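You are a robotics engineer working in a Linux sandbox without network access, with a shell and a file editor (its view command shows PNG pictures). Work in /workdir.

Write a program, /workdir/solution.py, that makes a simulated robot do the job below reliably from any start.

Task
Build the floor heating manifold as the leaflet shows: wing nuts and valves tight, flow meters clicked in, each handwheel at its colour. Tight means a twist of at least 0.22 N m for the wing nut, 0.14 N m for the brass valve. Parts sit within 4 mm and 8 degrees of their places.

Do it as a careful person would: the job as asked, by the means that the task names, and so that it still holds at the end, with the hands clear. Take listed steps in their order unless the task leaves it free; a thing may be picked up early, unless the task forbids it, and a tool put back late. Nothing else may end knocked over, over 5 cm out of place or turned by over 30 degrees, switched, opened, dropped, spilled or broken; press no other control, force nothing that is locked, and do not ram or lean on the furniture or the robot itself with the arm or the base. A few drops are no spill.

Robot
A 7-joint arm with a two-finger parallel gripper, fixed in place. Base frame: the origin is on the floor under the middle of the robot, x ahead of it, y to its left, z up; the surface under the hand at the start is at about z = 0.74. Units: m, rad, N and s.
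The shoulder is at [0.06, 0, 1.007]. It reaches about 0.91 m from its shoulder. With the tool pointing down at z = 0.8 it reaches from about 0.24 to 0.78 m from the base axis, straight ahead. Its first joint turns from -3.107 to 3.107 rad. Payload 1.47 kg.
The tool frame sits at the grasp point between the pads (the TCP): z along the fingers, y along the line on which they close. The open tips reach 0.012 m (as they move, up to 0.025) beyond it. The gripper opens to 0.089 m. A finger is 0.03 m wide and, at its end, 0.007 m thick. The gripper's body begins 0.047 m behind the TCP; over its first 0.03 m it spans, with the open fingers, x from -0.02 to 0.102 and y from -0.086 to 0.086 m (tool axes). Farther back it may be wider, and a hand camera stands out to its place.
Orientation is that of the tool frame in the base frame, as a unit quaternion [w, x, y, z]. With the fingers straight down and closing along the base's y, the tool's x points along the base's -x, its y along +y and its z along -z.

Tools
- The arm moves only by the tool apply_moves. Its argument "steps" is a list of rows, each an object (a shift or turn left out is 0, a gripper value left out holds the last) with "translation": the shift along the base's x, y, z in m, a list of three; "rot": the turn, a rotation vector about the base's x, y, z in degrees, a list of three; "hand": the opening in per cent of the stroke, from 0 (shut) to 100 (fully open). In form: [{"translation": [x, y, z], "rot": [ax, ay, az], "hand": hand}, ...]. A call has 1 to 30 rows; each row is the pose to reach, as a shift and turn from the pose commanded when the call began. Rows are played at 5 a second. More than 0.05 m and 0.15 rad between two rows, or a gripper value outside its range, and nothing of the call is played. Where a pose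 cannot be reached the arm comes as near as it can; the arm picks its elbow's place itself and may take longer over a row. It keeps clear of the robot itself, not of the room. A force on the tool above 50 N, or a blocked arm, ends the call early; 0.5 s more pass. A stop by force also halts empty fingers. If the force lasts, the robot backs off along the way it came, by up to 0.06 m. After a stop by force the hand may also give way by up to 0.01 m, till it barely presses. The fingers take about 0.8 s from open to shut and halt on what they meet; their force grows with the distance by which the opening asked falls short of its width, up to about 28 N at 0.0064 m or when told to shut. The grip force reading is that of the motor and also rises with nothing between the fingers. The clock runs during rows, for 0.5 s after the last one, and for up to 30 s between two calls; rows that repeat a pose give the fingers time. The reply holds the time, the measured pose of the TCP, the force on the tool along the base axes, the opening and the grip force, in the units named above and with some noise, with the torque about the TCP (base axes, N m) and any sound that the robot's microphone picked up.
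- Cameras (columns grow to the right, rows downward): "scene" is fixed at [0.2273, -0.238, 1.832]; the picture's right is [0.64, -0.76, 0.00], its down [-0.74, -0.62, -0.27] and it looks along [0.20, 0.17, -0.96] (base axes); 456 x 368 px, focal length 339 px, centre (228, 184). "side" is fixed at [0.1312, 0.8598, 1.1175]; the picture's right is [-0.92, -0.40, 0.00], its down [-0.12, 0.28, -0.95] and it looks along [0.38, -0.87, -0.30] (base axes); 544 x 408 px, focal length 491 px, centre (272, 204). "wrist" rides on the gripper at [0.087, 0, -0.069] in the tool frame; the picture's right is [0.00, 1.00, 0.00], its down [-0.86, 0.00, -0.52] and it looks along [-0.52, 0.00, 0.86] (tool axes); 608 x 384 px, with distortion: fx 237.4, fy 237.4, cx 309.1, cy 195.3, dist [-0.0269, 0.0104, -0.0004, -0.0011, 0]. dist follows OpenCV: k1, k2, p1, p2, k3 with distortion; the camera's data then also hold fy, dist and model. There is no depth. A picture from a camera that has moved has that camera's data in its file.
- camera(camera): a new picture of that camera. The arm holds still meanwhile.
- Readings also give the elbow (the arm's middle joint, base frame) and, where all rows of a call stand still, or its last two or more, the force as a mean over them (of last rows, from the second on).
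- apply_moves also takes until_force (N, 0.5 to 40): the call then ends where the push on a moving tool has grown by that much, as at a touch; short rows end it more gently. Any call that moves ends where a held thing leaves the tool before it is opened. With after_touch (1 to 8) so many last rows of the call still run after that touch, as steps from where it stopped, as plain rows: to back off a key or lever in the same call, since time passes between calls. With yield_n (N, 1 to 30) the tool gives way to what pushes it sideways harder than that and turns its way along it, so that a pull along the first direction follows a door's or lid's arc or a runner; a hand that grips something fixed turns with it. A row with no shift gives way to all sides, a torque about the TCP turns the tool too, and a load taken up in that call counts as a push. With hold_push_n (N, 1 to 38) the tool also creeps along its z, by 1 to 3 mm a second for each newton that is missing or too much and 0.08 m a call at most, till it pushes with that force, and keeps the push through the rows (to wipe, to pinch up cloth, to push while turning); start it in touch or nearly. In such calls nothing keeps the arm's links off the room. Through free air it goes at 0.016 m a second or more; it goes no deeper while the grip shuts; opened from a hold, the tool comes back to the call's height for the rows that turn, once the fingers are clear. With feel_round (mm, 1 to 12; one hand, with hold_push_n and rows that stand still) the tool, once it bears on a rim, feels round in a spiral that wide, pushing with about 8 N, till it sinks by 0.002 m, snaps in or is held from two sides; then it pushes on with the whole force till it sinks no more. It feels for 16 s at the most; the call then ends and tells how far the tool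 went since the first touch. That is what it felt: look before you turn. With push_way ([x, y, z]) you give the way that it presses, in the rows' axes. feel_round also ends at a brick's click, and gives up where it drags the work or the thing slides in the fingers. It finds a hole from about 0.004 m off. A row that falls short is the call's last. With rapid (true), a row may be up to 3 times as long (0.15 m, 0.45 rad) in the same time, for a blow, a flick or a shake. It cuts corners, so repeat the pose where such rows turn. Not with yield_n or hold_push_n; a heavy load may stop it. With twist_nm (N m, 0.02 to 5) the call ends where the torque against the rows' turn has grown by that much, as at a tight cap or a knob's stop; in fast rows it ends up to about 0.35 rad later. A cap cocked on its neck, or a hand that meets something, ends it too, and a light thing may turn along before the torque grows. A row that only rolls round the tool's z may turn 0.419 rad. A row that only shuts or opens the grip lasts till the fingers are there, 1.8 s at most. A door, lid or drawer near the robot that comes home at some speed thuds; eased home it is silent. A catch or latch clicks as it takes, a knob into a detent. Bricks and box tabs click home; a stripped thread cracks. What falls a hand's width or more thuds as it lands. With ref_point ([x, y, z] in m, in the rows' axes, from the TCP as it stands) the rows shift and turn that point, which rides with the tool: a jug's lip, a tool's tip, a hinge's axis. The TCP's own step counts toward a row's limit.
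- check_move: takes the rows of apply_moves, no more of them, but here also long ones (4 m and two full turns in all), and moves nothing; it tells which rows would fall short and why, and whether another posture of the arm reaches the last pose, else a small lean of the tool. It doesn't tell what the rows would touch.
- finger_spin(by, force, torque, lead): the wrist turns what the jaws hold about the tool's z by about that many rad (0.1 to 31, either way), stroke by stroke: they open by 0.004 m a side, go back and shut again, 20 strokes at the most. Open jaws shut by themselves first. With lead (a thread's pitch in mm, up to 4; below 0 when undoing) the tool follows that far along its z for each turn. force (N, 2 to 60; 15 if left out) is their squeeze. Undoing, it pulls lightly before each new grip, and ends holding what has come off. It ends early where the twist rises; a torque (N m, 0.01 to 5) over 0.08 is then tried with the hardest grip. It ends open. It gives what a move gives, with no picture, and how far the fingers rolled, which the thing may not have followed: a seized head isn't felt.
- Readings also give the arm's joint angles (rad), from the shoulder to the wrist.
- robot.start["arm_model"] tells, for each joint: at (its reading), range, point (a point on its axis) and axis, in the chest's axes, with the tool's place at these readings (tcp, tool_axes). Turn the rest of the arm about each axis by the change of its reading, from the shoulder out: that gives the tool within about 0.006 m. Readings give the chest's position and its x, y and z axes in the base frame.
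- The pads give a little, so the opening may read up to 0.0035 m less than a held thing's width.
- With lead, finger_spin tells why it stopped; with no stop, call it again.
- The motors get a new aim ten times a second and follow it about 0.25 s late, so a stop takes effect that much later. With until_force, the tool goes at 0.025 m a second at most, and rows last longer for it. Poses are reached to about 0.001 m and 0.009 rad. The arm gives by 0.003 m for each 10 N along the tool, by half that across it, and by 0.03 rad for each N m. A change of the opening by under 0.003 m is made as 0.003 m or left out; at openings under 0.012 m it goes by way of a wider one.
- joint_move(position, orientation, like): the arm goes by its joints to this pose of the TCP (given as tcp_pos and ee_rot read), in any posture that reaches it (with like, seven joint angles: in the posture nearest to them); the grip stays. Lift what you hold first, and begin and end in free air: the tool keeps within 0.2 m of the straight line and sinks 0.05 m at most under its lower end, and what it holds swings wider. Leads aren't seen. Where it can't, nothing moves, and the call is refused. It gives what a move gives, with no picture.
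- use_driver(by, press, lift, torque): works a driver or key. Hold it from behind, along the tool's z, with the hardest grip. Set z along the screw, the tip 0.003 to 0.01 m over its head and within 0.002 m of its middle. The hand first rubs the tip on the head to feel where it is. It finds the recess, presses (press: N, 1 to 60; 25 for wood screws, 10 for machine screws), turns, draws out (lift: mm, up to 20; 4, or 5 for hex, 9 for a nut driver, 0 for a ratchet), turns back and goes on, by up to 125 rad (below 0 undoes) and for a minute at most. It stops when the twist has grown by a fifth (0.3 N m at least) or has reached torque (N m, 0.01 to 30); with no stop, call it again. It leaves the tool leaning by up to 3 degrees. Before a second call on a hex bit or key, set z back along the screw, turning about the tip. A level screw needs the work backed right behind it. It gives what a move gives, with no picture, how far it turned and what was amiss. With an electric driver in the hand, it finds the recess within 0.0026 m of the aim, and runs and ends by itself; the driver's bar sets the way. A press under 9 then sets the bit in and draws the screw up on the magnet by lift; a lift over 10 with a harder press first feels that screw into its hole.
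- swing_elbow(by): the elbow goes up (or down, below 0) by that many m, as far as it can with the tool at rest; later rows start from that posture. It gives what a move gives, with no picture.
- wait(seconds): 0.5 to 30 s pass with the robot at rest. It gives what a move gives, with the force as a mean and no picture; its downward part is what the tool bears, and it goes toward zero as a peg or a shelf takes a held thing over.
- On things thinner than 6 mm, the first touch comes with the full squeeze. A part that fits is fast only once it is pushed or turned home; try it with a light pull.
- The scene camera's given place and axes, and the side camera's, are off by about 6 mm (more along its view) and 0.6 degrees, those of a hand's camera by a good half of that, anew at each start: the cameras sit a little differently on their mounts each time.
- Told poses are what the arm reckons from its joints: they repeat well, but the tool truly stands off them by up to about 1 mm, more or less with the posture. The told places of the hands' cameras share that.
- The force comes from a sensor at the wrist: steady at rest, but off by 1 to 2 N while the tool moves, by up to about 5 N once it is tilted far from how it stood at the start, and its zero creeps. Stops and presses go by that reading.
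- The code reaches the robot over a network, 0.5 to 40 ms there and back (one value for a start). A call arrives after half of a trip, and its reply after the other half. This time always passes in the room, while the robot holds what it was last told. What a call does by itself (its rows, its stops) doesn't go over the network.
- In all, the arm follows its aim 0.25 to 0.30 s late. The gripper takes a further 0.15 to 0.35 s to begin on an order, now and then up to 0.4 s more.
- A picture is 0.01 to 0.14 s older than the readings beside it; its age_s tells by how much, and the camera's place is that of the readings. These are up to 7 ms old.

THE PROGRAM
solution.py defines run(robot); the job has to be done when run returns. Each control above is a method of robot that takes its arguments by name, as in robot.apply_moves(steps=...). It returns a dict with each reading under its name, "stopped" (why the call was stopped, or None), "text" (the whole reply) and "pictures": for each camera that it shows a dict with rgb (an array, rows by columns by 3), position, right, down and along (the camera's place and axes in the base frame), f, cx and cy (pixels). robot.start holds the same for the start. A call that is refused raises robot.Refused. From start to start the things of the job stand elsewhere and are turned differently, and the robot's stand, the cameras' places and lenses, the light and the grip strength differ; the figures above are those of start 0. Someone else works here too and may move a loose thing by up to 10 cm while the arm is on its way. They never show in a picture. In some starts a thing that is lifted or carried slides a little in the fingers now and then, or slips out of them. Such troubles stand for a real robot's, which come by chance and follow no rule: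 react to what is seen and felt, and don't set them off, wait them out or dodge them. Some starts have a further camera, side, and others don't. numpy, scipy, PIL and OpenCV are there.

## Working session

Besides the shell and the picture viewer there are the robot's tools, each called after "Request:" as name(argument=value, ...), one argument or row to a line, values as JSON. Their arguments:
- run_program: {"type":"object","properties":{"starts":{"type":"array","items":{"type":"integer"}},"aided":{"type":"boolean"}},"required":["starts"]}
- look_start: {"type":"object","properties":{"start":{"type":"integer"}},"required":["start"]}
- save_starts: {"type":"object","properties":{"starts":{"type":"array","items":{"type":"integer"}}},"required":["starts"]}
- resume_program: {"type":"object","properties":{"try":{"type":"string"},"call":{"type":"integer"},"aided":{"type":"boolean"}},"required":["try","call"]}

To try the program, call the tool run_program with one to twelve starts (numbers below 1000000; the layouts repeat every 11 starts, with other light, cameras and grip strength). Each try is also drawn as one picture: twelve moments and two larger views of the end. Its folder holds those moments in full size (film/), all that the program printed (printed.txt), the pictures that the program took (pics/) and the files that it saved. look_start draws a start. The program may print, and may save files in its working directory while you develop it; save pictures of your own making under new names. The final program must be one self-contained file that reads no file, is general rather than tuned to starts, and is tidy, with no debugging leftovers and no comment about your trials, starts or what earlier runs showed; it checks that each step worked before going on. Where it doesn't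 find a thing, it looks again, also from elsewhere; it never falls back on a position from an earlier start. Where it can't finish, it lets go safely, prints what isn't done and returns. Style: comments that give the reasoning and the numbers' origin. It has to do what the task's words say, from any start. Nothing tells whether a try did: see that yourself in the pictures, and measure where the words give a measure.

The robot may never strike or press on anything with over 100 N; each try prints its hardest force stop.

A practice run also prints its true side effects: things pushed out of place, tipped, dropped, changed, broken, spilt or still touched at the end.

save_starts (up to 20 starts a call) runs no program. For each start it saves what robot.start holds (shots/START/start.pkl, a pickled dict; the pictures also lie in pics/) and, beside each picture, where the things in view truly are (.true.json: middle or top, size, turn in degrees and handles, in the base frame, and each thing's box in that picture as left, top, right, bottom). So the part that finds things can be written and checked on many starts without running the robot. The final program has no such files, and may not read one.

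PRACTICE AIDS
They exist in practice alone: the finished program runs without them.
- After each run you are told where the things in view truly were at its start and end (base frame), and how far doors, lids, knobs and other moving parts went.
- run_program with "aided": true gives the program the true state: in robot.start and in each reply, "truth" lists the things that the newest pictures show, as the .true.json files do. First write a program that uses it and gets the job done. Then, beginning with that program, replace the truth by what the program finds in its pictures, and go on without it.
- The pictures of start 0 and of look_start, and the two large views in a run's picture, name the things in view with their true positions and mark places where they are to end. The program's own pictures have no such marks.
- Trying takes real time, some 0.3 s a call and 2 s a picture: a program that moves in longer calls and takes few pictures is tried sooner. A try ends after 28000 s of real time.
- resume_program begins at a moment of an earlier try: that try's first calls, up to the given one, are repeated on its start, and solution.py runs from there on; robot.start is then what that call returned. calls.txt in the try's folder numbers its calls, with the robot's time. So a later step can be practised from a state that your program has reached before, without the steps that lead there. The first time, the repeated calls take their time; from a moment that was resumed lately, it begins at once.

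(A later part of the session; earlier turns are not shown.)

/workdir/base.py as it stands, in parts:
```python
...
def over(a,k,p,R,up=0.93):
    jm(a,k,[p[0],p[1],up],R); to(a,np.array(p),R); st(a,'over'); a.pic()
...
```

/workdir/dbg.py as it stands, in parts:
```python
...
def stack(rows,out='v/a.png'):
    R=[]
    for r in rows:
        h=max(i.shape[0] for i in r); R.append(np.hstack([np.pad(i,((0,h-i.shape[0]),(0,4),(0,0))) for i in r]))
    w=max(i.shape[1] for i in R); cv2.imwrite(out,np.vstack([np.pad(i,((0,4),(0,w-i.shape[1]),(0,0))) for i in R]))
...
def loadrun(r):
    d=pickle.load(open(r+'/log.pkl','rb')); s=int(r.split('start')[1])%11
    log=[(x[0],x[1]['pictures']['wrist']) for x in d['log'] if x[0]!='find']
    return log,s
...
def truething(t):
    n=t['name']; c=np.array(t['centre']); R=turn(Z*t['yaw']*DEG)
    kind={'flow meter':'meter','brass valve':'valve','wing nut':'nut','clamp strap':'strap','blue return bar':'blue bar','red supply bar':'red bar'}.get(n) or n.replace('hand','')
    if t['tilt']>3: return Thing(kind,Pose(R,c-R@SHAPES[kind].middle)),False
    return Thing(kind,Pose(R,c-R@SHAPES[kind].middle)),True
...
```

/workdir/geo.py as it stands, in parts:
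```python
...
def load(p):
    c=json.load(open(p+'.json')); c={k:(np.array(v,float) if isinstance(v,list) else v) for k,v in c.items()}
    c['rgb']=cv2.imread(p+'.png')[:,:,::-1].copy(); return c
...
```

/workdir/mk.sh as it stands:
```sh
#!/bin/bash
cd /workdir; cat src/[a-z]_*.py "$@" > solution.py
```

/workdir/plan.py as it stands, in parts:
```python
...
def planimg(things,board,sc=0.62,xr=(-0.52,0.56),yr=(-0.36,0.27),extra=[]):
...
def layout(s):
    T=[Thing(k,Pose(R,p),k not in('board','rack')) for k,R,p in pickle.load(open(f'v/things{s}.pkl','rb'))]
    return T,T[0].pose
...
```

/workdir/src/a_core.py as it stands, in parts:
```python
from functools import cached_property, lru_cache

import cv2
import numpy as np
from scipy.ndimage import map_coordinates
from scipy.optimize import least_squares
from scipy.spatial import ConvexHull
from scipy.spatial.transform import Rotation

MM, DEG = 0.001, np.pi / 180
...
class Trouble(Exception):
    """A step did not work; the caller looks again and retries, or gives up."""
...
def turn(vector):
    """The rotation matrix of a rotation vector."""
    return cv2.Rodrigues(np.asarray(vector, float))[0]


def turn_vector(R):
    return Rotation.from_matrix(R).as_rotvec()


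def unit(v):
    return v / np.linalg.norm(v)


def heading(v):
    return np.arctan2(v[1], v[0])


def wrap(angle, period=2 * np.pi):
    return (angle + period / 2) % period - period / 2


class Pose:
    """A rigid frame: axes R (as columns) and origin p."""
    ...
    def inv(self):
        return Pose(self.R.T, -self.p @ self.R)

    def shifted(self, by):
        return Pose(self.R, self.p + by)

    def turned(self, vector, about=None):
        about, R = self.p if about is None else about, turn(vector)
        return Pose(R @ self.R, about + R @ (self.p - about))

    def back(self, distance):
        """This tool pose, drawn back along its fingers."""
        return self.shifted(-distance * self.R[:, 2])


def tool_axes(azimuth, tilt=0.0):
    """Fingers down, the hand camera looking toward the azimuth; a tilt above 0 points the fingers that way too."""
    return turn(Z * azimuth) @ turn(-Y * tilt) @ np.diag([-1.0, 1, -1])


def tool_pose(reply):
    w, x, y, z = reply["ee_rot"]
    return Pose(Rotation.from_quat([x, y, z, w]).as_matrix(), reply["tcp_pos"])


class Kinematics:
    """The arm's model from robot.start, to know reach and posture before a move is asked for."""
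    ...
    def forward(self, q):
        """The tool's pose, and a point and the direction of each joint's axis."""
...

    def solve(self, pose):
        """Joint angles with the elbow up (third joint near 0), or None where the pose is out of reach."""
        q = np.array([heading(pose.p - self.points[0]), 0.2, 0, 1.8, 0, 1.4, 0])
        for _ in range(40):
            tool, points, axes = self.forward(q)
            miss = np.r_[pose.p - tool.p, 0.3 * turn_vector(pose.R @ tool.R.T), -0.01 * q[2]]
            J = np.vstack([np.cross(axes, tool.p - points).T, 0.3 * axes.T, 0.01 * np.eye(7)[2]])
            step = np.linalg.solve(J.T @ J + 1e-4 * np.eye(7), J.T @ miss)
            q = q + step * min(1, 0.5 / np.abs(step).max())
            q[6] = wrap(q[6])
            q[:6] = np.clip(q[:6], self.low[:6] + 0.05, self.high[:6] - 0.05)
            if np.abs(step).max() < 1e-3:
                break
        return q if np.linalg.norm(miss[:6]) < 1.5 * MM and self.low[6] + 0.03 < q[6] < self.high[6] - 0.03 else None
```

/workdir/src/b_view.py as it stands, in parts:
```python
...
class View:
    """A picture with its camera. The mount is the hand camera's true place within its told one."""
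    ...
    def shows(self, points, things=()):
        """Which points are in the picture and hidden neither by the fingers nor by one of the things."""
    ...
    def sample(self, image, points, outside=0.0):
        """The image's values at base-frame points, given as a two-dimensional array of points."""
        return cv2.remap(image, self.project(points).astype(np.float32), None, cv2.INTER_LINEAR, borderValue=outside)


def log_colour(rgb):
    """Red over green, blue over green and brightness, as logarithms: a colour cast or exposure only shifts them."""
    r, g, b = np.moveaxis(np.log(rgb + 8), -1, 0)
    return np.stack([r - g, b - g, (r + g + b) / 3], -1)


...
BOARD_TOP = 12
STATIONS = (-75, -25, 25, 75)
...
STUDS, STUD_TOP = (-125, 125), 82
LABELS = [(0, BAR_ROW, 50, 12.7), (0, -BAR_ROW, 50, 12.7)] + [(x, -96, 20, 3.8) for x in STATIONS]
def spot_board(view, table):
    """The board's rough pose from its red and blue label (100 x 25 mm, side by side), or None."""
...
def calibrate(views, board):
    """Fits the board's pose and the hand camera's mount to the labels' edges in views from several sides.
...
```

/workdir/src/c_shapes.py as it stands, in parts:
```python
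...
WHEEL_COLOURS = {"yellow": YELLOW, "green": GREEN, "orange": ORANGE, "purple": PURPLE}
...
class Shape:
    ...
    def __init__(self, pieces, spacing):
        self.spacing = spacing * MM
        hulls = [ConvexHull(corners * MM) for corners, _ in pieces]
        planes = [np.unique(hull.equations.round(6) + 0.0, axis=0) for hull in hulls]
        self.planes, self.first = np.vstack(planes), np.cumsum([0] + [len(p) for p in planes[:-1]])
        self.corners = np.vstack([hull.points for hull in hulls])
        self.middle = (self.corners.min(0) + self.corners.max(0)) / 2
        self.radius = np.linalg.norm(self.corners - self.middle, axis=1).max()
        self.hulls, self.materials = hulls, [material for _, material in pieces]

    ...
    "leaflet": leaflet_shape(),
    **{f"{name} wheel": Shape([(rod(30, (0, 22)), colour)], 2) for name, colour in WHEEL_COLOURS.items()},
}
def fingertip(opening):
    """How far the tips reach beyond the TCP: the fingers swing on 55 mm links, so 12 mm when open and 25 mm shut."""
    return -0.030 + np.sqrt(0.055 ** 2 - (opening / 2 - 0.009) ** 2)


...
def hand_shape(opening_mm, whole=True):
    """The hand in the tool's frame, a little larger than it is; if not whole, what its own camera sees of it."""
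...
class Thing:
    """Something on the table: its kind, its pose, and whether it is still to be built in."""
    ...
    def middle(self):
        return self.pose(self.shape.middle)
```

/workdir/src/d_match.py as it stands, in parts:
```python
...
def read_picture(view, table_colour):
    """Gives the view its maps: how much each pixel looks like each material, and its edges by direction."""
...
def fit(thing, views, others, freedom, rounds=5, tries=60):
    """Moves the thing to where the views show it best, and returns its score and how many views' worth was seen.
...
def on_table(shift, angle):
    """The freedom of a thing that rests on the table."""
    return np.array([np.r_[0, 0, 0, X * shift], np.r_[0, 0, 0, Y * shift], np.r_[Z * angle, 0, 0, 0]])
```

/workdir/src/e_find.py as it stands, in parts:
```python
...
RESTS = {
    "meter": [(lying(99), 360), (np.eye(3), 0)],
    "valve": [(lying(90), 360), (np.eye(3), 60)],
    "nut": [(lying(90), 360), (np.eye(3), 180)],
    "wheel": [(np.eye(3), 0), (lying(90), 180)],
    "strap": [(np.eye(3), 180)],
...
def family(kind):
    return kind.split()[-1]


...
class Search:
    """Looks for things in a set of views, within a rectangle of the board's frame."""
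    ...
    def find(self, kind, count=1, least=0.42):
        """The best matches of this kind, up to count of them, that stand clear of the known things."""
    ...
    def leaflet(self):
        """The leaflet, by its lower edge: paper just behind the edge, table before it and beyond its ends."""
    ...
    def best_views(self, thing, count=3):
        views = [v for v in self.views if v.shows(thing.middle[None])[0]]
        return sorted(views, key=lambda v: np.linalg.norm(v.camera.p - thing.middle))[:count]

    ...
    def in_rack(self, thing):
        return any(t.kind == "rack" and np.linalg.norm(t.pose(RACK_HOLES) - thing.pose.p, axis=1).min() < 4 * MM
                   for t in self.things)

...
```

```bash
cd /workdir && cat > src/f_arm.py <<'E'


# ---------------------------------------------------------------- the arm

STROKE = 0.089


class Arm:
    """The robot's controls, and what its last reply told."""

    def __init__(self, robot):
        self.robot, self.kinematics = robot, Kinematics(robot.start)
        self.read(robot.start)

    def read(self, reply):
        self.pose, self.joints = tool_pose(reply), np.array(reply["joint angles"])
        self.opening, self.stopped, self.text = reply["opening"], bool(reply["stopped"]), reply["text"]
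        self.force, self.torque = np.array(reply["contact_force"]), np.array(reply["wrist_torque"])

    def step(self, shift=0 * Z, spin=0 * Z, pace=30 * MM, **guards):
        """A straight move in rows of at most pace, the last one twice to come to rest. Tells whether it was stopped."""
        rolls = norm(np.cross(spin, self.pose.R[:, 2])) < 0.02 * norm(spin)
        count = int(np.ceil(max(1, norm(shift) / pace, norm(spin) / (0.4 if rolls else 0.14))))
        for done in range(0, count, 29):
            parts = np.arange(1, min(29, count - done) + 1) / count
            rows = [{"translation": (shift * k).tolist(), "rot": (spin * k / DEG).tolist()} for k in (*parts, parts[-1])]
            self.read(self.robot.apply_moves(steps=rows, **guards))
            if self.stopped:
                break
        return self.stopped

    def reach(self, target, within=3 * MM, **options):
        """Goes straight to the pose; further passes take out what friction and a load's sag leave over."""
        for _ in range(4):
            shift, spin = target.p - self.pose.p, turn_vector(target.R @ self.pose.R.T)
            if norm(shift) < within and norm(spin) < 20 * within:
                return
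            if self.step(shift, spin, **options):
                raise Trouble("the hand was stopped on its way")
        if norm(target.p - self.pose.p) > within + 1.5 * MM:
            raise Trouble("the arm falls short")

    def swing(self, path):
        """Follows a path of joint angles: in one go, or by rows where the robot finds no way of its own."""
        poses = [self.kinematics.forward(q)[0] for q in path]
        x, y, z, w = Rotation.from_matrix(poses[-1].R).as_quat()
        try:
            self.read(self.robot.joint_move(position=poses[-1].p.tolist(), orientation=[w, x, y, z], like=path[-1].tolist()))
        except self.robot.Refused:
            for pose in poses[2::2]:
                self.reach(pose, 10 * MM)
        if self.stopped:
            raise Trouble("the hand was stopped on its way")

    def fingers(self, opening):
        self.read(self.robot.apply_moves(steps=[{"hand": 100 * min(1.0, opening / STROKE)}, {}]))


class Obstacles:
    """The table's top and points on the surfaces of things, to measure clearances against."""

    def __init__(self, table, things=(), points=np.zeros((0, 3))):
        self.table, self.points = table, np.vstack([points] + [t.pose(t.shape.skin) for t in things])

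    def distances(self, shape, pose, most):
        local = pose.inv()(self.points)
        near = ((local > shape.corners.min(0) - most) & (local < shape.corners.max(0) + most)).all(1)
        distances = np.full(len(local), most)
        distances[near] = shape.distance(local[near])
        return distances

    def around(self, shape, pose, within):
        return Obstacles(self.table, points=self.points[self.distances(shape, pose, within) < within])

    def gap(self, shape, pose, most=30 * MM):
        """The room between the shape at this pose and the things."""
        return self.distances(shape, pose, most).min(initial=most)

    def height(self, shape, pose):
        return pose(shape.corners)[:, 2].min() - self.table

    def arm_gap(self, joints):
        """The room round forearm and wrist, taken as 60 mm thick about the line through their joints."""
        line = np.vstack([np.linspace(joints[3], joints[5], 8), np.linspace(joints[5], joints[6], 3)])
        return cdist(line, self.points[::10]).min(initial=line[:, 2].min() - self.table) - 60 * MM


def hand(opening):
    return hand_shape(round(opening / MM))
E
cat > src/g_bench.py <<'E'


# ---------------------------------------------------------------- the bench

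# The hand camera in the tool's frame, as the robot's data give it; it looks straight down at a tilt of -31 degrees.
CAMERA = Pose(np.array([[0, 1, 0], [-0.856, 0, -0.517], [-0.517, 0, 0.856]]).T, (0.087, 0, -0.069))
OVERHEAD = -31 * DEG
PARTS = {"rack": 1, "red bar": 1, "blue bar": 1, "strap": 2, **{f"{name} wheel": 1 for name in WHEEL_COLOURS},
         "meter": 4, "valve": 4, "nut": 2}
# The least score that counts as a find: plain bright shapes match better than glass and gleaming metal do.
LEAST = {"rack": 0.8, "bar": 0.58, "strap": 0.8, "wheel": 0.72, "meter": 0.52, "valve": 0.46, "nut": 0.55}
# From 0.36 m up the camera sees 0.9 x 0.4 m, so these places round the board cover the bench with a wide overlap.
SURVEY = [(-0.33, 0, 0), (0, -0.12, 0), (0.3, -0.12, 0), (0.36, 0.05, 0), (0.15, 0.12, 0)]


class Bench:
    """What stands on the table, as the hand camera has seen it, and safe ways through it."""

    def __init__(self, arm):
        self.arm, self.kinematics = arm, arm.kinematics
        self.table, self.mount, self.table_colour = 0.74, Pose(), None
        self.things, self.held, self.grasp = [], None, None

    def others(self, thing):
        return [t for t in self.things if t is not thing]

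    def obstacles(self, but=None):
        return Obstacles(self.table, self.others(but or self.held))

    def inward(self, point):
        return heading(self.kinematics.points[0] - point)

    # ------------------------------------------------------------ moving

    def room(self, obstacles, joints):
        """The clearance of arm, hand and load from the things, and the height of hand and load over the table."""
        tool, points, _ = self.kinematics.forward(joints)
        solids = [(hand(self.arm.opening), tool)]
        if self.held:
            solids.append((self.held.shape, tool @ self.grasp.tool.inv()))
        return (min(obstacles.arm_gap(points), *(obstacles.gap(*solid) for solid in solids)),
                min(obstacles.height(*solid) for solid in solids))

    def raised(self, pose, height):
        """The pose lifted to this height, and drawn in if it is out of reach there; with its joint angles."""
        inward = turn(Z * self.inward(pose.p)) @ X
        for draw in range(0, 200, 25):
            lifted = pose.shifted(Z * max(0, self.table + height - pose.p[2]) + inward * draw * MM)
            joints = self.kinematics.solve(lifted, self.arm.joints if pose is self.arm.pose else None)
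            if joints is not None:
                return lifted, joints
        return None, None

    def travel(self, target):
        """Goes up, over and down to the pose, on the lowest way that clears everything.

        75 mm over the table also clears loose parts that have been moved since they were seen."""
        obstacles = self.obstacles()
        for height in 0.11, 0.14, 0.17, 0.2, 0.24, 0.29, 0.35:
            (leave, first), (arrive, last) = self.raised(self.arm.pose, height), self.raised(target, height)
            if leave and arrive:
                path = np.linspace(first, last, 3 + 2 * int(np.abs(last - first).max() / 0.2))
                if all(gap > 22 * MM and over > 75 * MM for gap, over in (self.room(obstacles, q) for q in path)):
                    self.arm.reach(leave)
                    self.arm.swing(path)
                    return self.arm.reach(target)
        raise Trouble("there is no clear way")

    # ------------------------------------------------------------ looking

    def look(self):
        picture = self.arm.robot.camera(camera="wrist")["pictures"]["wrist"]
        view = View(picture, self.mount, self.arm.pose, self.arm.opening)
        return view if self.table_colour is None else read_picture(view, self.table_colour)

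    def gaze(self, point, sides, count=None):
        """Views of the point from the first count of these sides that the arm can take.

        A side is the camera's azimuth (0: looking at the robot), the hand's tilt and the distance."""
        views, obstacles = [], self.obstacles()
        for azimuth, tilt, distance in sides:
            R = tool_axes(self.inward(point) + azimuth * DEG, tilt * DEG)
            pose = Pose(R, point - R @ CAMERA(Z * distance))
            joints = self.kinematics.solve(pose)
            if len(views) != count and joints is not None and min(self.room(obstacles, joints)) > 25 * MM:
                try:
                    self.travel(pose)
                    views.append(self.look())
                except Trouble:
                    pass
        return views

    def survey(self, azimuth=0):
        sides = [(azimuth, -31, 0.36), (azimuth, -20, 0.33), (0, -31, 0.36), (180 - 30, 0, 0.36)]
        return [view for place in SURVEY for view in self.gaze(self.board(place), sides, 1)]

    def find_board(self):
        start = self.arm.robot.start["pictures"]
        board = spot_board(View(start["wrist"], Pose()), self.table) or spot_board(View(start["scene"], Pose()), self.table)
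        for distance, azimuth in product((0.5, 0.65), (40, 0, 80, -40, -80)):
            if board is None:
                # From 0.45 m the fingers stay above the leaflet, wherever that stands.
                for view in self.gaze(turn(Z * azimuth * DEG) @ X * distance + Z * self.table, [(0, -20, 0.45)]):
                    board = spot_board(view, self.table)
        if board is None:
            raise Trouble("the board is not in sight")
        return board

    def take_stock(self):
        """Finds and measures the board, reads its colour labels and finds all parts."""
        self.board = self.find_board()
        for view in self.gaze(self.board.p, [(0, -31, 0.36)]):
            self.board = spot_board(view, self.table) or self.board
        # Until the leaflet has been seen, the hand keeps out of the whole space behind the board.
        self.things = [Thing("board", self.board, False)]
        self.things += [Thing("leaflet", self.board @ Pose(p=(x, 0.19, 0)), False) for x in (-0.2, 0.2)]
        sides = [(0, -31, 0.3), (0, 0, 0.24), (-70, -5, 0.22), (-135, -20, 0.26), (70, -5, 0.22), (135, -20, 0.26)]
        close, wide = self.gaze(self.board((0, -0.02, BOARD_TOP * MM)), sides), self.survey()
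        self.board, self.mount = calibrate(close + wide[1::3], self.board)
        self.table, self.things[0].pose = self.board.p[2], self.board
        beside = self.board(np.array(list(product(np.r_[-500:-190:10, 190:500:10], range(-150, 150, 10), [0]))) * MM)
        colours = []
        for view in wide:
            view.camera = view.told @ self.mount
            colours.append(view.sample(log_colour(view.rgb), beside[None])[0][view.shows(beside)])
        self.table_colour = np.median(np.vstack(colours), 0)[:2]
        for view in close + wide:
            read_picture(view, self.table_colour)
        self.colours = self.read_labels(close)
        self.things[1:] = Search(wide, self.board, self.things[:1]).leaflet() or self.things[1:]
        self.update(wide)
        if self.missing():
            self.update(wide + self.survey(60))
        # Where things rest there is table, also to put a part down on.
        self.table_top = Delaunay([t.middle[:2] for t in self.things if t.kind != "leaflet"])

    def read_labels(self, views):
        """The colour of the label before each station."""
        patches = self.board(np.array([[(x + d, y, BOARD_TOP) for d in range(-16, 17, 2)] for x, y, *_ in LABELS[2:]]) * MM)
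        likeness = {name: sum(view.sample(view.looks[colour], patches).mean(1) for view in views)
                    for name, colour in WHEEL_COLOURS.items()}
        return max(permutations(likeness), key=lambda names: sum(likeness[name][i] for i, name in enumerate(names)))

    def missing(self):
        counts = {kind: count - sum(t.kind == kind for t in self.things) for kind, count in PARTS.items()}
        return {kind: count for kind, count in counts.items() if count}

    def update(self, views):
        """Forgets the loose things that these views do not show in their places, and finds those that are missing."""
        search = Search(views, self.board, self.things)
        for thing in [t for t in self.things if t.loose]:
            solid = [t for t in self.others(thing) if t.kind != "rack" or not search.in_rack(thing)]
            score, seen = fit(thing, search.best_views(thing), solid, on_table(1.5 * MM, 0.03))
            if seen > 0.7 and score < LEAST[family(thing.kind)]:
                self.things.remove(thing)
        for kind, count in self.missing().items():
            self.things += search.find(kind, count, LEAST[family(kind)])

    def search(self, kind, near):
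        """Looks for a part: round the place where it was last, then over the whole bench, then from other sides."""
        sides = [(0, -31, 0.3), (70, -10, 0.28), (-70, -10, 0.28), (150, 0, 0.3), (-150, 0, 0.3), (150, 15, 0.36)]
        self.arm.fingers(STROKE)
        views = self.gaze(np.r_[near[:2], self.table], sides, 3)
        for azimuth in None, 0, 60, -60:
            if azimuth is not None:
                views += self.survey(azimuth)
            self.update(views)
            if kind not in self.missing():
                return

    def confirm(self, thing):
        """Measures a part from where the hand stands. Tells whether it is there."""
        view, others = self.look(), [t for t in self.others(thing) if t.kind != "rack"]
        angle = 0.3 if thing.kind == "valve" and thing.upright else min(0.15, 3 * MM / thing.shape.radius)
        for size in 1, 0.4:
            score, seen = fit(thing, [view], others, size * on_table(3 * MM, angle))
        return score > LEAST[family(thing.kind)] * min(1, seen / 0.6)
E
cat > src/h_plan.py <<'E'


# ---------------------------------------------------------------- planning grasps

# A pinch: the point between the pads and the direction in which they close, in the part's frame; the width there,
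# and how far the fingertips may pass that point (mm); whether the part can be built in by it.
Pinch = namedtuple("Pinch", "middle closing width depths builds")


def round_about(height, width, depths, builds, angles=range(0, 180, 15)):
    return [Pinch(Z * height, turn(Z * a * DEG) @ X, width, depths, builds) for a in angles]


ANY_DEPTH = (9, 7, 5, 3.5)
PINCHES = {
    "bar": [Pinch(Z * 7, Y, 34, (10, 7, 4, 1), True)],
    "strap": [Pinch(Z * 2.5, X, 22, (6,), True)],
    "nut": [Pinch(Z * 5.5, Y, 16, (3.5,), True), Pinch(Z * 15.5, X, 42, ANY_DEPTH, False),
            Pinch(Z * 10.5, Z, 21, ANY_DEPTH, False)],
    # Held by its glass, a meter bears with its collar on the fingertips and cannot slip under the push.
    "meter": round_about(34, 15.5, (6,), True) + round_about(20.5, 25, ANY_DEPTH, False)
             + [Pinch(Z * 28.5, Z, 57, ANY_DEPTH, False)],
    "valve": round_about(14.5, 23.4, (5, 3.5), True, (30, 90, 150)) + round_about(14.5, 27, ANY_DEPTH, False, (0, 60, 120))
             + [Pinch(Z * 19, Z, 38, ANY_DEPTH, False)],
    "wheel": round_about(13, 30, ANY_DEPTH, True) + [Pinch(Z * 11, Z, 22, ANY_DEPTH, False)],
}
# How far a part may lean when it is let go: a third of the angle at which it would topple from its foot.
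LEAN = {"meter": 6, "valve": 9, "nut": 18, "wheel": 15, "strap": 0, "bar": 0}
HOVER = 55 * MM

Grasp = namedtuple("Grasp", "tool width opening")  # the tool's pose in the part's frame
Plan = namedtuple("Plan", "cost thing grasp goal builds")  # the goal is the part's next pose


class Planner:
    """Chooses the next part and grasp: into its seat at once, or to a free spot where a better grasp can follow.

    A lying part is taken from the side and stood up; one that is hemmed in or far off is first laid nearer."""

    def __init__(self, bench):
        self.bench, self.kinematics = bench, bench.kinematics

    def strain(self, tool):
        """What it costs that a pose is near the arm's limits: infinite where it is out of reach."""
        q = self.kinematics.solve(tool)
        if q is None:
            return np.inf
        return 4 * (max(0, 0.8 - q[3]) + max(0, q[3] - 2.9) + max(0, 0.3 - abs(q[5])) + max(0, abs(q[6]) - 2.7))

    def attitudes(self, thing):
        """Each way to point the fingers for each pinch whose pads would be about level, with its cost."""
        for pinch, sign in product(PINCHES[family(thing.kind)], (1, -1)):
            y = sign * thing.pose.R @ pinch.closing
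            if abs(y[2]) < np.sin(33 * DEG):
                z = unit(y * y[2] - Z)
                for tilt in np.arange(-50, 51, 5) * DEG:
                    R = turn(y * tilt) @ np.array([np.cross(y, z), y, z]).T
                    yield pinch, R, abs(tilt) + 4 * abs(y[2])

    def best(self, thing, seat, avoid=()):
        """The cheapest plan for this part, or None. Each further regrasp costs more than any awkwardness."""
        options, kind = [], family(thing.kind)
        for pinch, R, cost in self.attitudes(thing):
            slant = np.arccos(np.clip(-R[:, 2] @ thing.pose.R[:, 2], -1, 1))
            if pinch.builds and slant < (50 if kind in ("bar", "strap") else 2.6) * DEG:
                options.append((cost + abs(wrap(heading(-R[:, 0]) - self.bench.inward(thing.middle))) / 4, "build", pinch, R))
            if slant < 92 * DEG and (pinch.width > 16 or kind == "nut"):
                options.append((cost + 10, "stand", pinch, R))
            if not thing.upright and kind != "wheel":
                options.append((cost + 20, "lay", pinch, R))
        self.obstacles, self.goals, best = self.bench.obstacles(thing), {}, None
        for cost, purpose, pinch, R in sorted(options, key=lambda option: option[0]):
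            if best and cost >= best.cost:
                break
            for extra, grasp, attitude in sorted(self.grasps(thing, pinch, R, purpose), key=lambda g: g[0])[:1]:
                tool = thing.pose @ grasp.tool
                extra += self.strain(tool) + self.strain(tool.back(HOVER)) + self.strain(tool.shifted(Z * 25 * MM))
                extra += 3 * sum(norm(turn_vector(tool.R @ failed.R.T)) < 0.3 for failed in avoid)
                if cost + extra < (best.cost if best else np.inf):
                    goal = self.seat_for(thing, grasp, seat) if purpose == "build" else self.spot_for(thing, grasp, attitude)
                    if goal:
                        best = Plan(cost + extra, thing, grasp, goal, purpose == "build")
        return best

    def grasps(self, thing, pinch, R, purpose):
        """The places of the pinch on the pads, and the openings, with which the hand fits in."""
        middle, width = thing.pose(pinch.middle * MM), pinch.width * MM
        nominal = Pose(R, middle).back(fingertip(width) - 5 * MM)
        if self.kinematics.solve(nominal) is None:
            return
        near = self.obstacles.around(hand(width + 10 * MM), nominal, 25 * MM)
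        itself = Obstacles(0, [thing])
        shifts = (0,) if purpose == "build" else (0, -3, 3, -6, 6, -9, 9)
        for shift, depth in product(shifts, pinch.depths):
            tool = Pose(R, middle - R @ (shift * MM, 0, fingertip(width) - depth * MM))
            floor = near.height(hand(width), tool)
            if floor < 1.2 * MM or itself.gap(hand(width + 3 * MM), tool, 3 * MM) < 0.4 * MM:
                continue
            held = thing.pose.inv() @ tool
            lean, attitude = (0, None) if purpose == "build" else self.set_down(thing, held, width, purpose)
            if lean is None:
                continue
            for play in 7 * MM, 4.5 * MM, 3 * MM:
                opened = hand(width + 2 * play)
                gap = min(near.gap(hand(width), tool), near.height(opened, tool) + 2 * MM,
                          *(near.gap(opened, tool.back(d * MM)) for d in (0, 12, 30)))
                if gap > 1.2 * MM and self.obstacles_above(opened, tool, gap):
                    cost = (abs(shift) / 8 + (max(pinch.depths) - depth) / 5 + lean * 5 + max(0, 2 - floor / MM)
                            + 4 * MM / min(gap, 5 * MM) + 4 * MM / min(play, 5 * MM) - 1.6)
                    yield cost, Grasp(held, width, width + 2 * play), attitude
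                    if gap > play:
                        break

    def obstacles_above(self, shape, tool, gap):
        return True

    def set_down(self, thing, held, width, purpose):
        """The part's lean and its attitude on the table, such that the hand stays above the table; or None."""
        if purpose == "lay":
            axis, rest = thing.pose.R[:, 2], RESTS[family(thing.kind)][0][0]
            change = np.arccos(rest[2, 2]) - np.arccos(axis[2])
            choices = [(0, turn(unit(np.cross(Z, axis)) * change) @ thing.pose.R)]
        else:
            up = np.cross(Z, held.R[:, 2])
            choices = [(lean, turn(up / (norm(up) + 1e-9) * lean))
                       for lean in np.arange(0, LEAN[family(thing.kind)] + 1, 3) * DEG]
        for lean, R in choices:
            attitude = Pose(R, -Z * (thing.shape.corners @ R[2]).min())
            if all(Obstacles(0).height(hand(width + play), attitude @ held) > 1.2 * MM for play in (0, 12 * MM)):
                return lean, attitude
        return None, None

    def fits(self, tool, grasp, margin):
        """Whether the hand can stand at this pose and open there."""
        joints = self.kinematics.solve(tool)
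        return (joints is not None and self.obstacles.arm_gap(self.kinematics.forward(joints)[1]) > 15 * MM
                and self.obstacles.gap(hand(grasp.width + 10 * MM), tool) > margin)

    def seat_for(self, thing, grasp, seat):
        """The seat, turned as the part's symmetry allows. What is to be screwed starts with the wrist wound back."""
        kind = family(thing.kind)
        goals = [seat.turned(Z * a * DEG) for a in range(0, 360, {"bar": 360, "strap": 180}.get(kind, 20))]
        wanted = self.bench.inward(seat.p) + (120 * DEG if kind in ("nut", "valve") else 0)
        for goal in sorted(goals, key=lambda g: abs(wrap(heading(-(g @ grasp.tool).R[:, 0]) - wanted))):
            tool = goal @ grasp.tool
            if self.strain(tool) + self.strain(tool.shifted(Z * HOVER)) < 2.5 and self.fits(tool, grasp, 0.5 * MM):
                return goal
        return None

    def spot_for(self, thing, grasp, attitude):
        """A pose on the bare table, at an easy reach and with as much room round it as can be had."""
        bench, shoulder = self.bench, self.kinematics.points[0]
        spots = bench.board(np.array(list(product(np.arange(-0.6, 0.65, 0.025), np.arange(-0.3, 0.3, 0.025), [0]))))
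        spots = spots[bench.table_top.find_simplex(spots[:, :2]) >= 0]
        free = cKDTree(self.obstacles.points[::5, :2]).query(spots[:, :2])[0] - thing.shape.radius
        worth = np.minimum(free, 0.07) - 0.3 * np.abs(norm((spots - shoulder)[:, :2], axis=1) - 0.53)
        order = [k for k in np.argsort(-worth) if free[k] > 15 * MM][:24:3]
        for spot, yaw in product(spots[order], (90, -90, 60, -60, 120, -120, 30, -30, 0, 150, -150)):
            # The yaw is that of the camera: from the side the wrist stays high even when the hand lies low.
            camera = heading(-(attitude @ grasp.tool).R[:, 0])
            goal = Pose(turn(Z * (bench.inward(spot) + yaw * DEG - camera)), spot) @ attitude
            tool = goal @ grasp.tool
            if all(self.strain(t) < 0.5 and self.fits(t, grasp, 10 * MM) for t in (tool, tool.back(HOVER).shifted(Z * 0.03))):
                return goal
        return None
E
python3 - <<'E'
import re
p='/workdir/src/a_core.py'; s=open(p).read()
s=s.replace('''from functools import cached_property, lru_cache

import cv2
import numpy as np
from scipy.ndimage import map_coordinates
from scipy.optimize import least_squares
from scipy.spatial import ConvexHull
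''','''from collections import namedtuple
from functools import cached_property, lru_cache
from itertools import permutations, product

import cv2
import numpy as np
from numpy.linalg import norm
from scipy.ndimage import map_coordinates
from scipy.optimize import least_squares
from scipy.spatial import ConvexHull, Delaunay, cKDTree
from scipy.spatial.distance import cdist
''')
s=s.replace('''    def solve(self, pose):
        """Joint angles with the elbow up (third joint near 0), or None where the pose is out of reach."""
        q = np.array([heading(pose.p - self.points[0]), 0.2, 0, 1.8, 0, 1.4, 0])
''','''    def solve(self, pose, near=None):
        """Joint angles with the elbow up (third joint near 0), or None where the pose is out of reach."""
        q = np.array([heading(pose.p - self.points[0]), 0.2, 0, 1.8, 0, 1.4, 0]) if near is None else near
''')
open(p,'w').write(s)
p='/workdir/src/c_shapes.py'; s=open(p).read()
s=s.replace('''        return self.pose(self.shape.middle)
''','''        return self.pose(self.shape.middle)

    @property
    def upright(self):
        return self.pose.R[2, 2] > np.cos(20 * DEG)
''')
open(p,'w').write(s)
E
sed -i 's/np\.linalg\.norm/norm/g' src/*.py; ./mk.sh
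cat > t12.py <<'E'
from plan import *
import time,sys
from dbg import stack
class FakeArm: pass
def bench_for(s):
    st=pickle.load(open(f'shots/{s}/start.pkl','rb')); a=FakeArm(); a.kinematics=Kinematics(st); b=Bench(a)
    T,board=layout(s); b.board=board; b.table=board.p[2]; b.things=T+[Thing('leaflet',board@Pose(p=(0,0.22,0)),False)]
    if s==7: b.things=[t for t in b.things if not(t.kind=='strap' and board.inv()(t.middle)[1]>0.1)]
    b.table_top=Delaunay([t.middle[:2] for t in b.things if t.kind!='leaflet']); return b
def seats(board):
    P=lambda *p: board@Pose(p=np.array(p)*MM)
    return [('red bar',P(0,52,51)),('blue bar',P(0,-52,51))]+[('strap',P(x,0,68)) for x in STUDS]+[('nut',P(x,0,74)) for x in STUDS]+[('meter',P(x,52,70.5)) for x in STATIONS]+[('valve',P(x,-52,70)) for x in STATIONS]+[(c+' wheel',P(x,-52,96)) for c,x in zip(WHEEL_COLOURS,STATIONS)]
def simulate(b,verbose=True):
    pl=Planner(b); out=[]; t0=time.time(); fails=0
    for kind,seat in seats(b.board):
        o=kind[:5]+':'
        for k in range(5):
            plans=[p for p in (pl.best(t,seat) for t in b.things if t.kind==kind and t.loose) if p]
            if not plans: o+=' FAIL'; fails+=1; break
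            p=min(plans,key=lambda p:p.cost); p.thing.pose=p.goal; o+=' %.1f'%p.cost
            if p.builds: p.thing.loose=False; break
            if p.thing.upright: p.thing.pose=Pose(turn(Z*heading(p.goal.R[:,0])),np.r_[p.goal.p[:2],b.table+(0 if family(kind) not in('bar','strap') else p.goal.p[2]-b.table)])
        out.append(o)
    return '%.0fs '%(time.time()-t0)+'; '.join(out)
def one(s): print(s,simulate(bench_for(s)),flush=True)
if __name__=='__main__':
    from multiprocessing import Pool
    with Pool(2) as p: p.map(one,[int(a) for a in sys.argv[1:]] or range(11),1)
E
export OMP_NUM_THREADS=1 OPENBLAS_NUM_THREADS=1; timeout 550 python3 t12.py 0 4
```

```text
0 81s red b: 0.2; blue : 0.1; strap: 0.1; strap: 0.6; nut: 12.4 0.1; nut: 20.9 12.4 0.1; meter: 0.0; meter: 11.6 0.0; meter: 12.7 0.0; meter: 21.7 11.6 0.0; valve: 0.5; valve: 0.6; valve: 20.0 12.0 0.0; valve: 22.2 20.0 12.0 0.0; yello: 0.0; green: 0.0; orang: 0.0; purpl: 0.0
4 210s red b: 0.1; blue : 0.1; strap: 0.3; strap: 0.3; nut: 12.4 0.1; nut: 12.4 0.1; meter: 0.0; meter: 0.0; meter: 11.6 0.0; meter: 12.3 0.0; valve: 21.1 12.0 0.0; valve: 23.7 12.0 0.0; valve: FAIL; valve: FAIL; yello: 0.0; green: 11.0 0.0; orang: 0.0; purpl: 0.0
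```

```bash
cd /workdir && export OMP_NUM_THREADS=1 OPENBLAS_NUM_THREADS=1; cat > t13.py <<'E'
from t12 import *
ims=[]
for s in range(11):
    b=bench_for(s); im=planimg(b.things[:-1],b.board,sc=1.7,xr=(0.12,0.52),yr=(-0.16,0.13)); cv2.putText(im,str(s),(5,20),0,0.7,(255,255,255),2); ims.append(im)
    print(s,[(t.kind[0],(b.board.inv()(t.middle)*1000).round().tolist(),round(np.arccos(t.pose.R[2,2])/DEG)) for t in b.things if t.kind=='valve' and not t.upright])
stack([ims[i:i+3] for i in range(0,11,3)])
E
python3 t13.py
```

```text
0 [('v', [451.0, 13.0, 12.0], 90), ('v', [235.0, -13.0, 12.0], 90)]
1 [('v', [441.0, -7.0, 12.0], 90), ('v', [192.0, -34.0, 12.0], 90)]
2 [('v', [344.0, -27.0, 12.0], 90), ('v', [435.0, 3.0, 12.0], 90), ('v', [186.0, -53.0, 12.0], 90)]
3 [('v', [255.0, -18.0, 12.0], 90)]
4 [('v', [326.0, -11.0, 12.0], 90), ('v', [375.0, -21.0, 12.0], 90), ('v', [236.0, -11.0, 12.0], 90), ('v', [441.0, 74.0, 12.0], 90)]
5 [('v', [386.0, -34.0, 12.0], 90), ('v', [458.0, 11.0, 12.0], 90), ('v', [251.0, -29.0, 12.0], 90)]
6 [('v', [386.0, -20.0, 12.0], 90), ('v', [341.0, -24.0, 12.0], 90), ('v', [204.0, -36.0, 12.0], 90)]
7 [('v', [188.0, -3.0, 12.0], 90), ('v', [443.0, 23.0, 12.0], 90)]
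8 [('v', [496.0, 5.0, 12.0], 90), ('v', [231.0, -19.0, 12.0], 90), ('v', [308.0, -24.0, 12.0], 90)]
9 [('v', [473.0, 41.0, 12.0], 90), ('v', [251.0, -25.0, 12.0], 90), ('v', [316.0, -26.0, 12.0], 90)]
10 [('v', [464.0, 8.0, 12.0], 90)]
```

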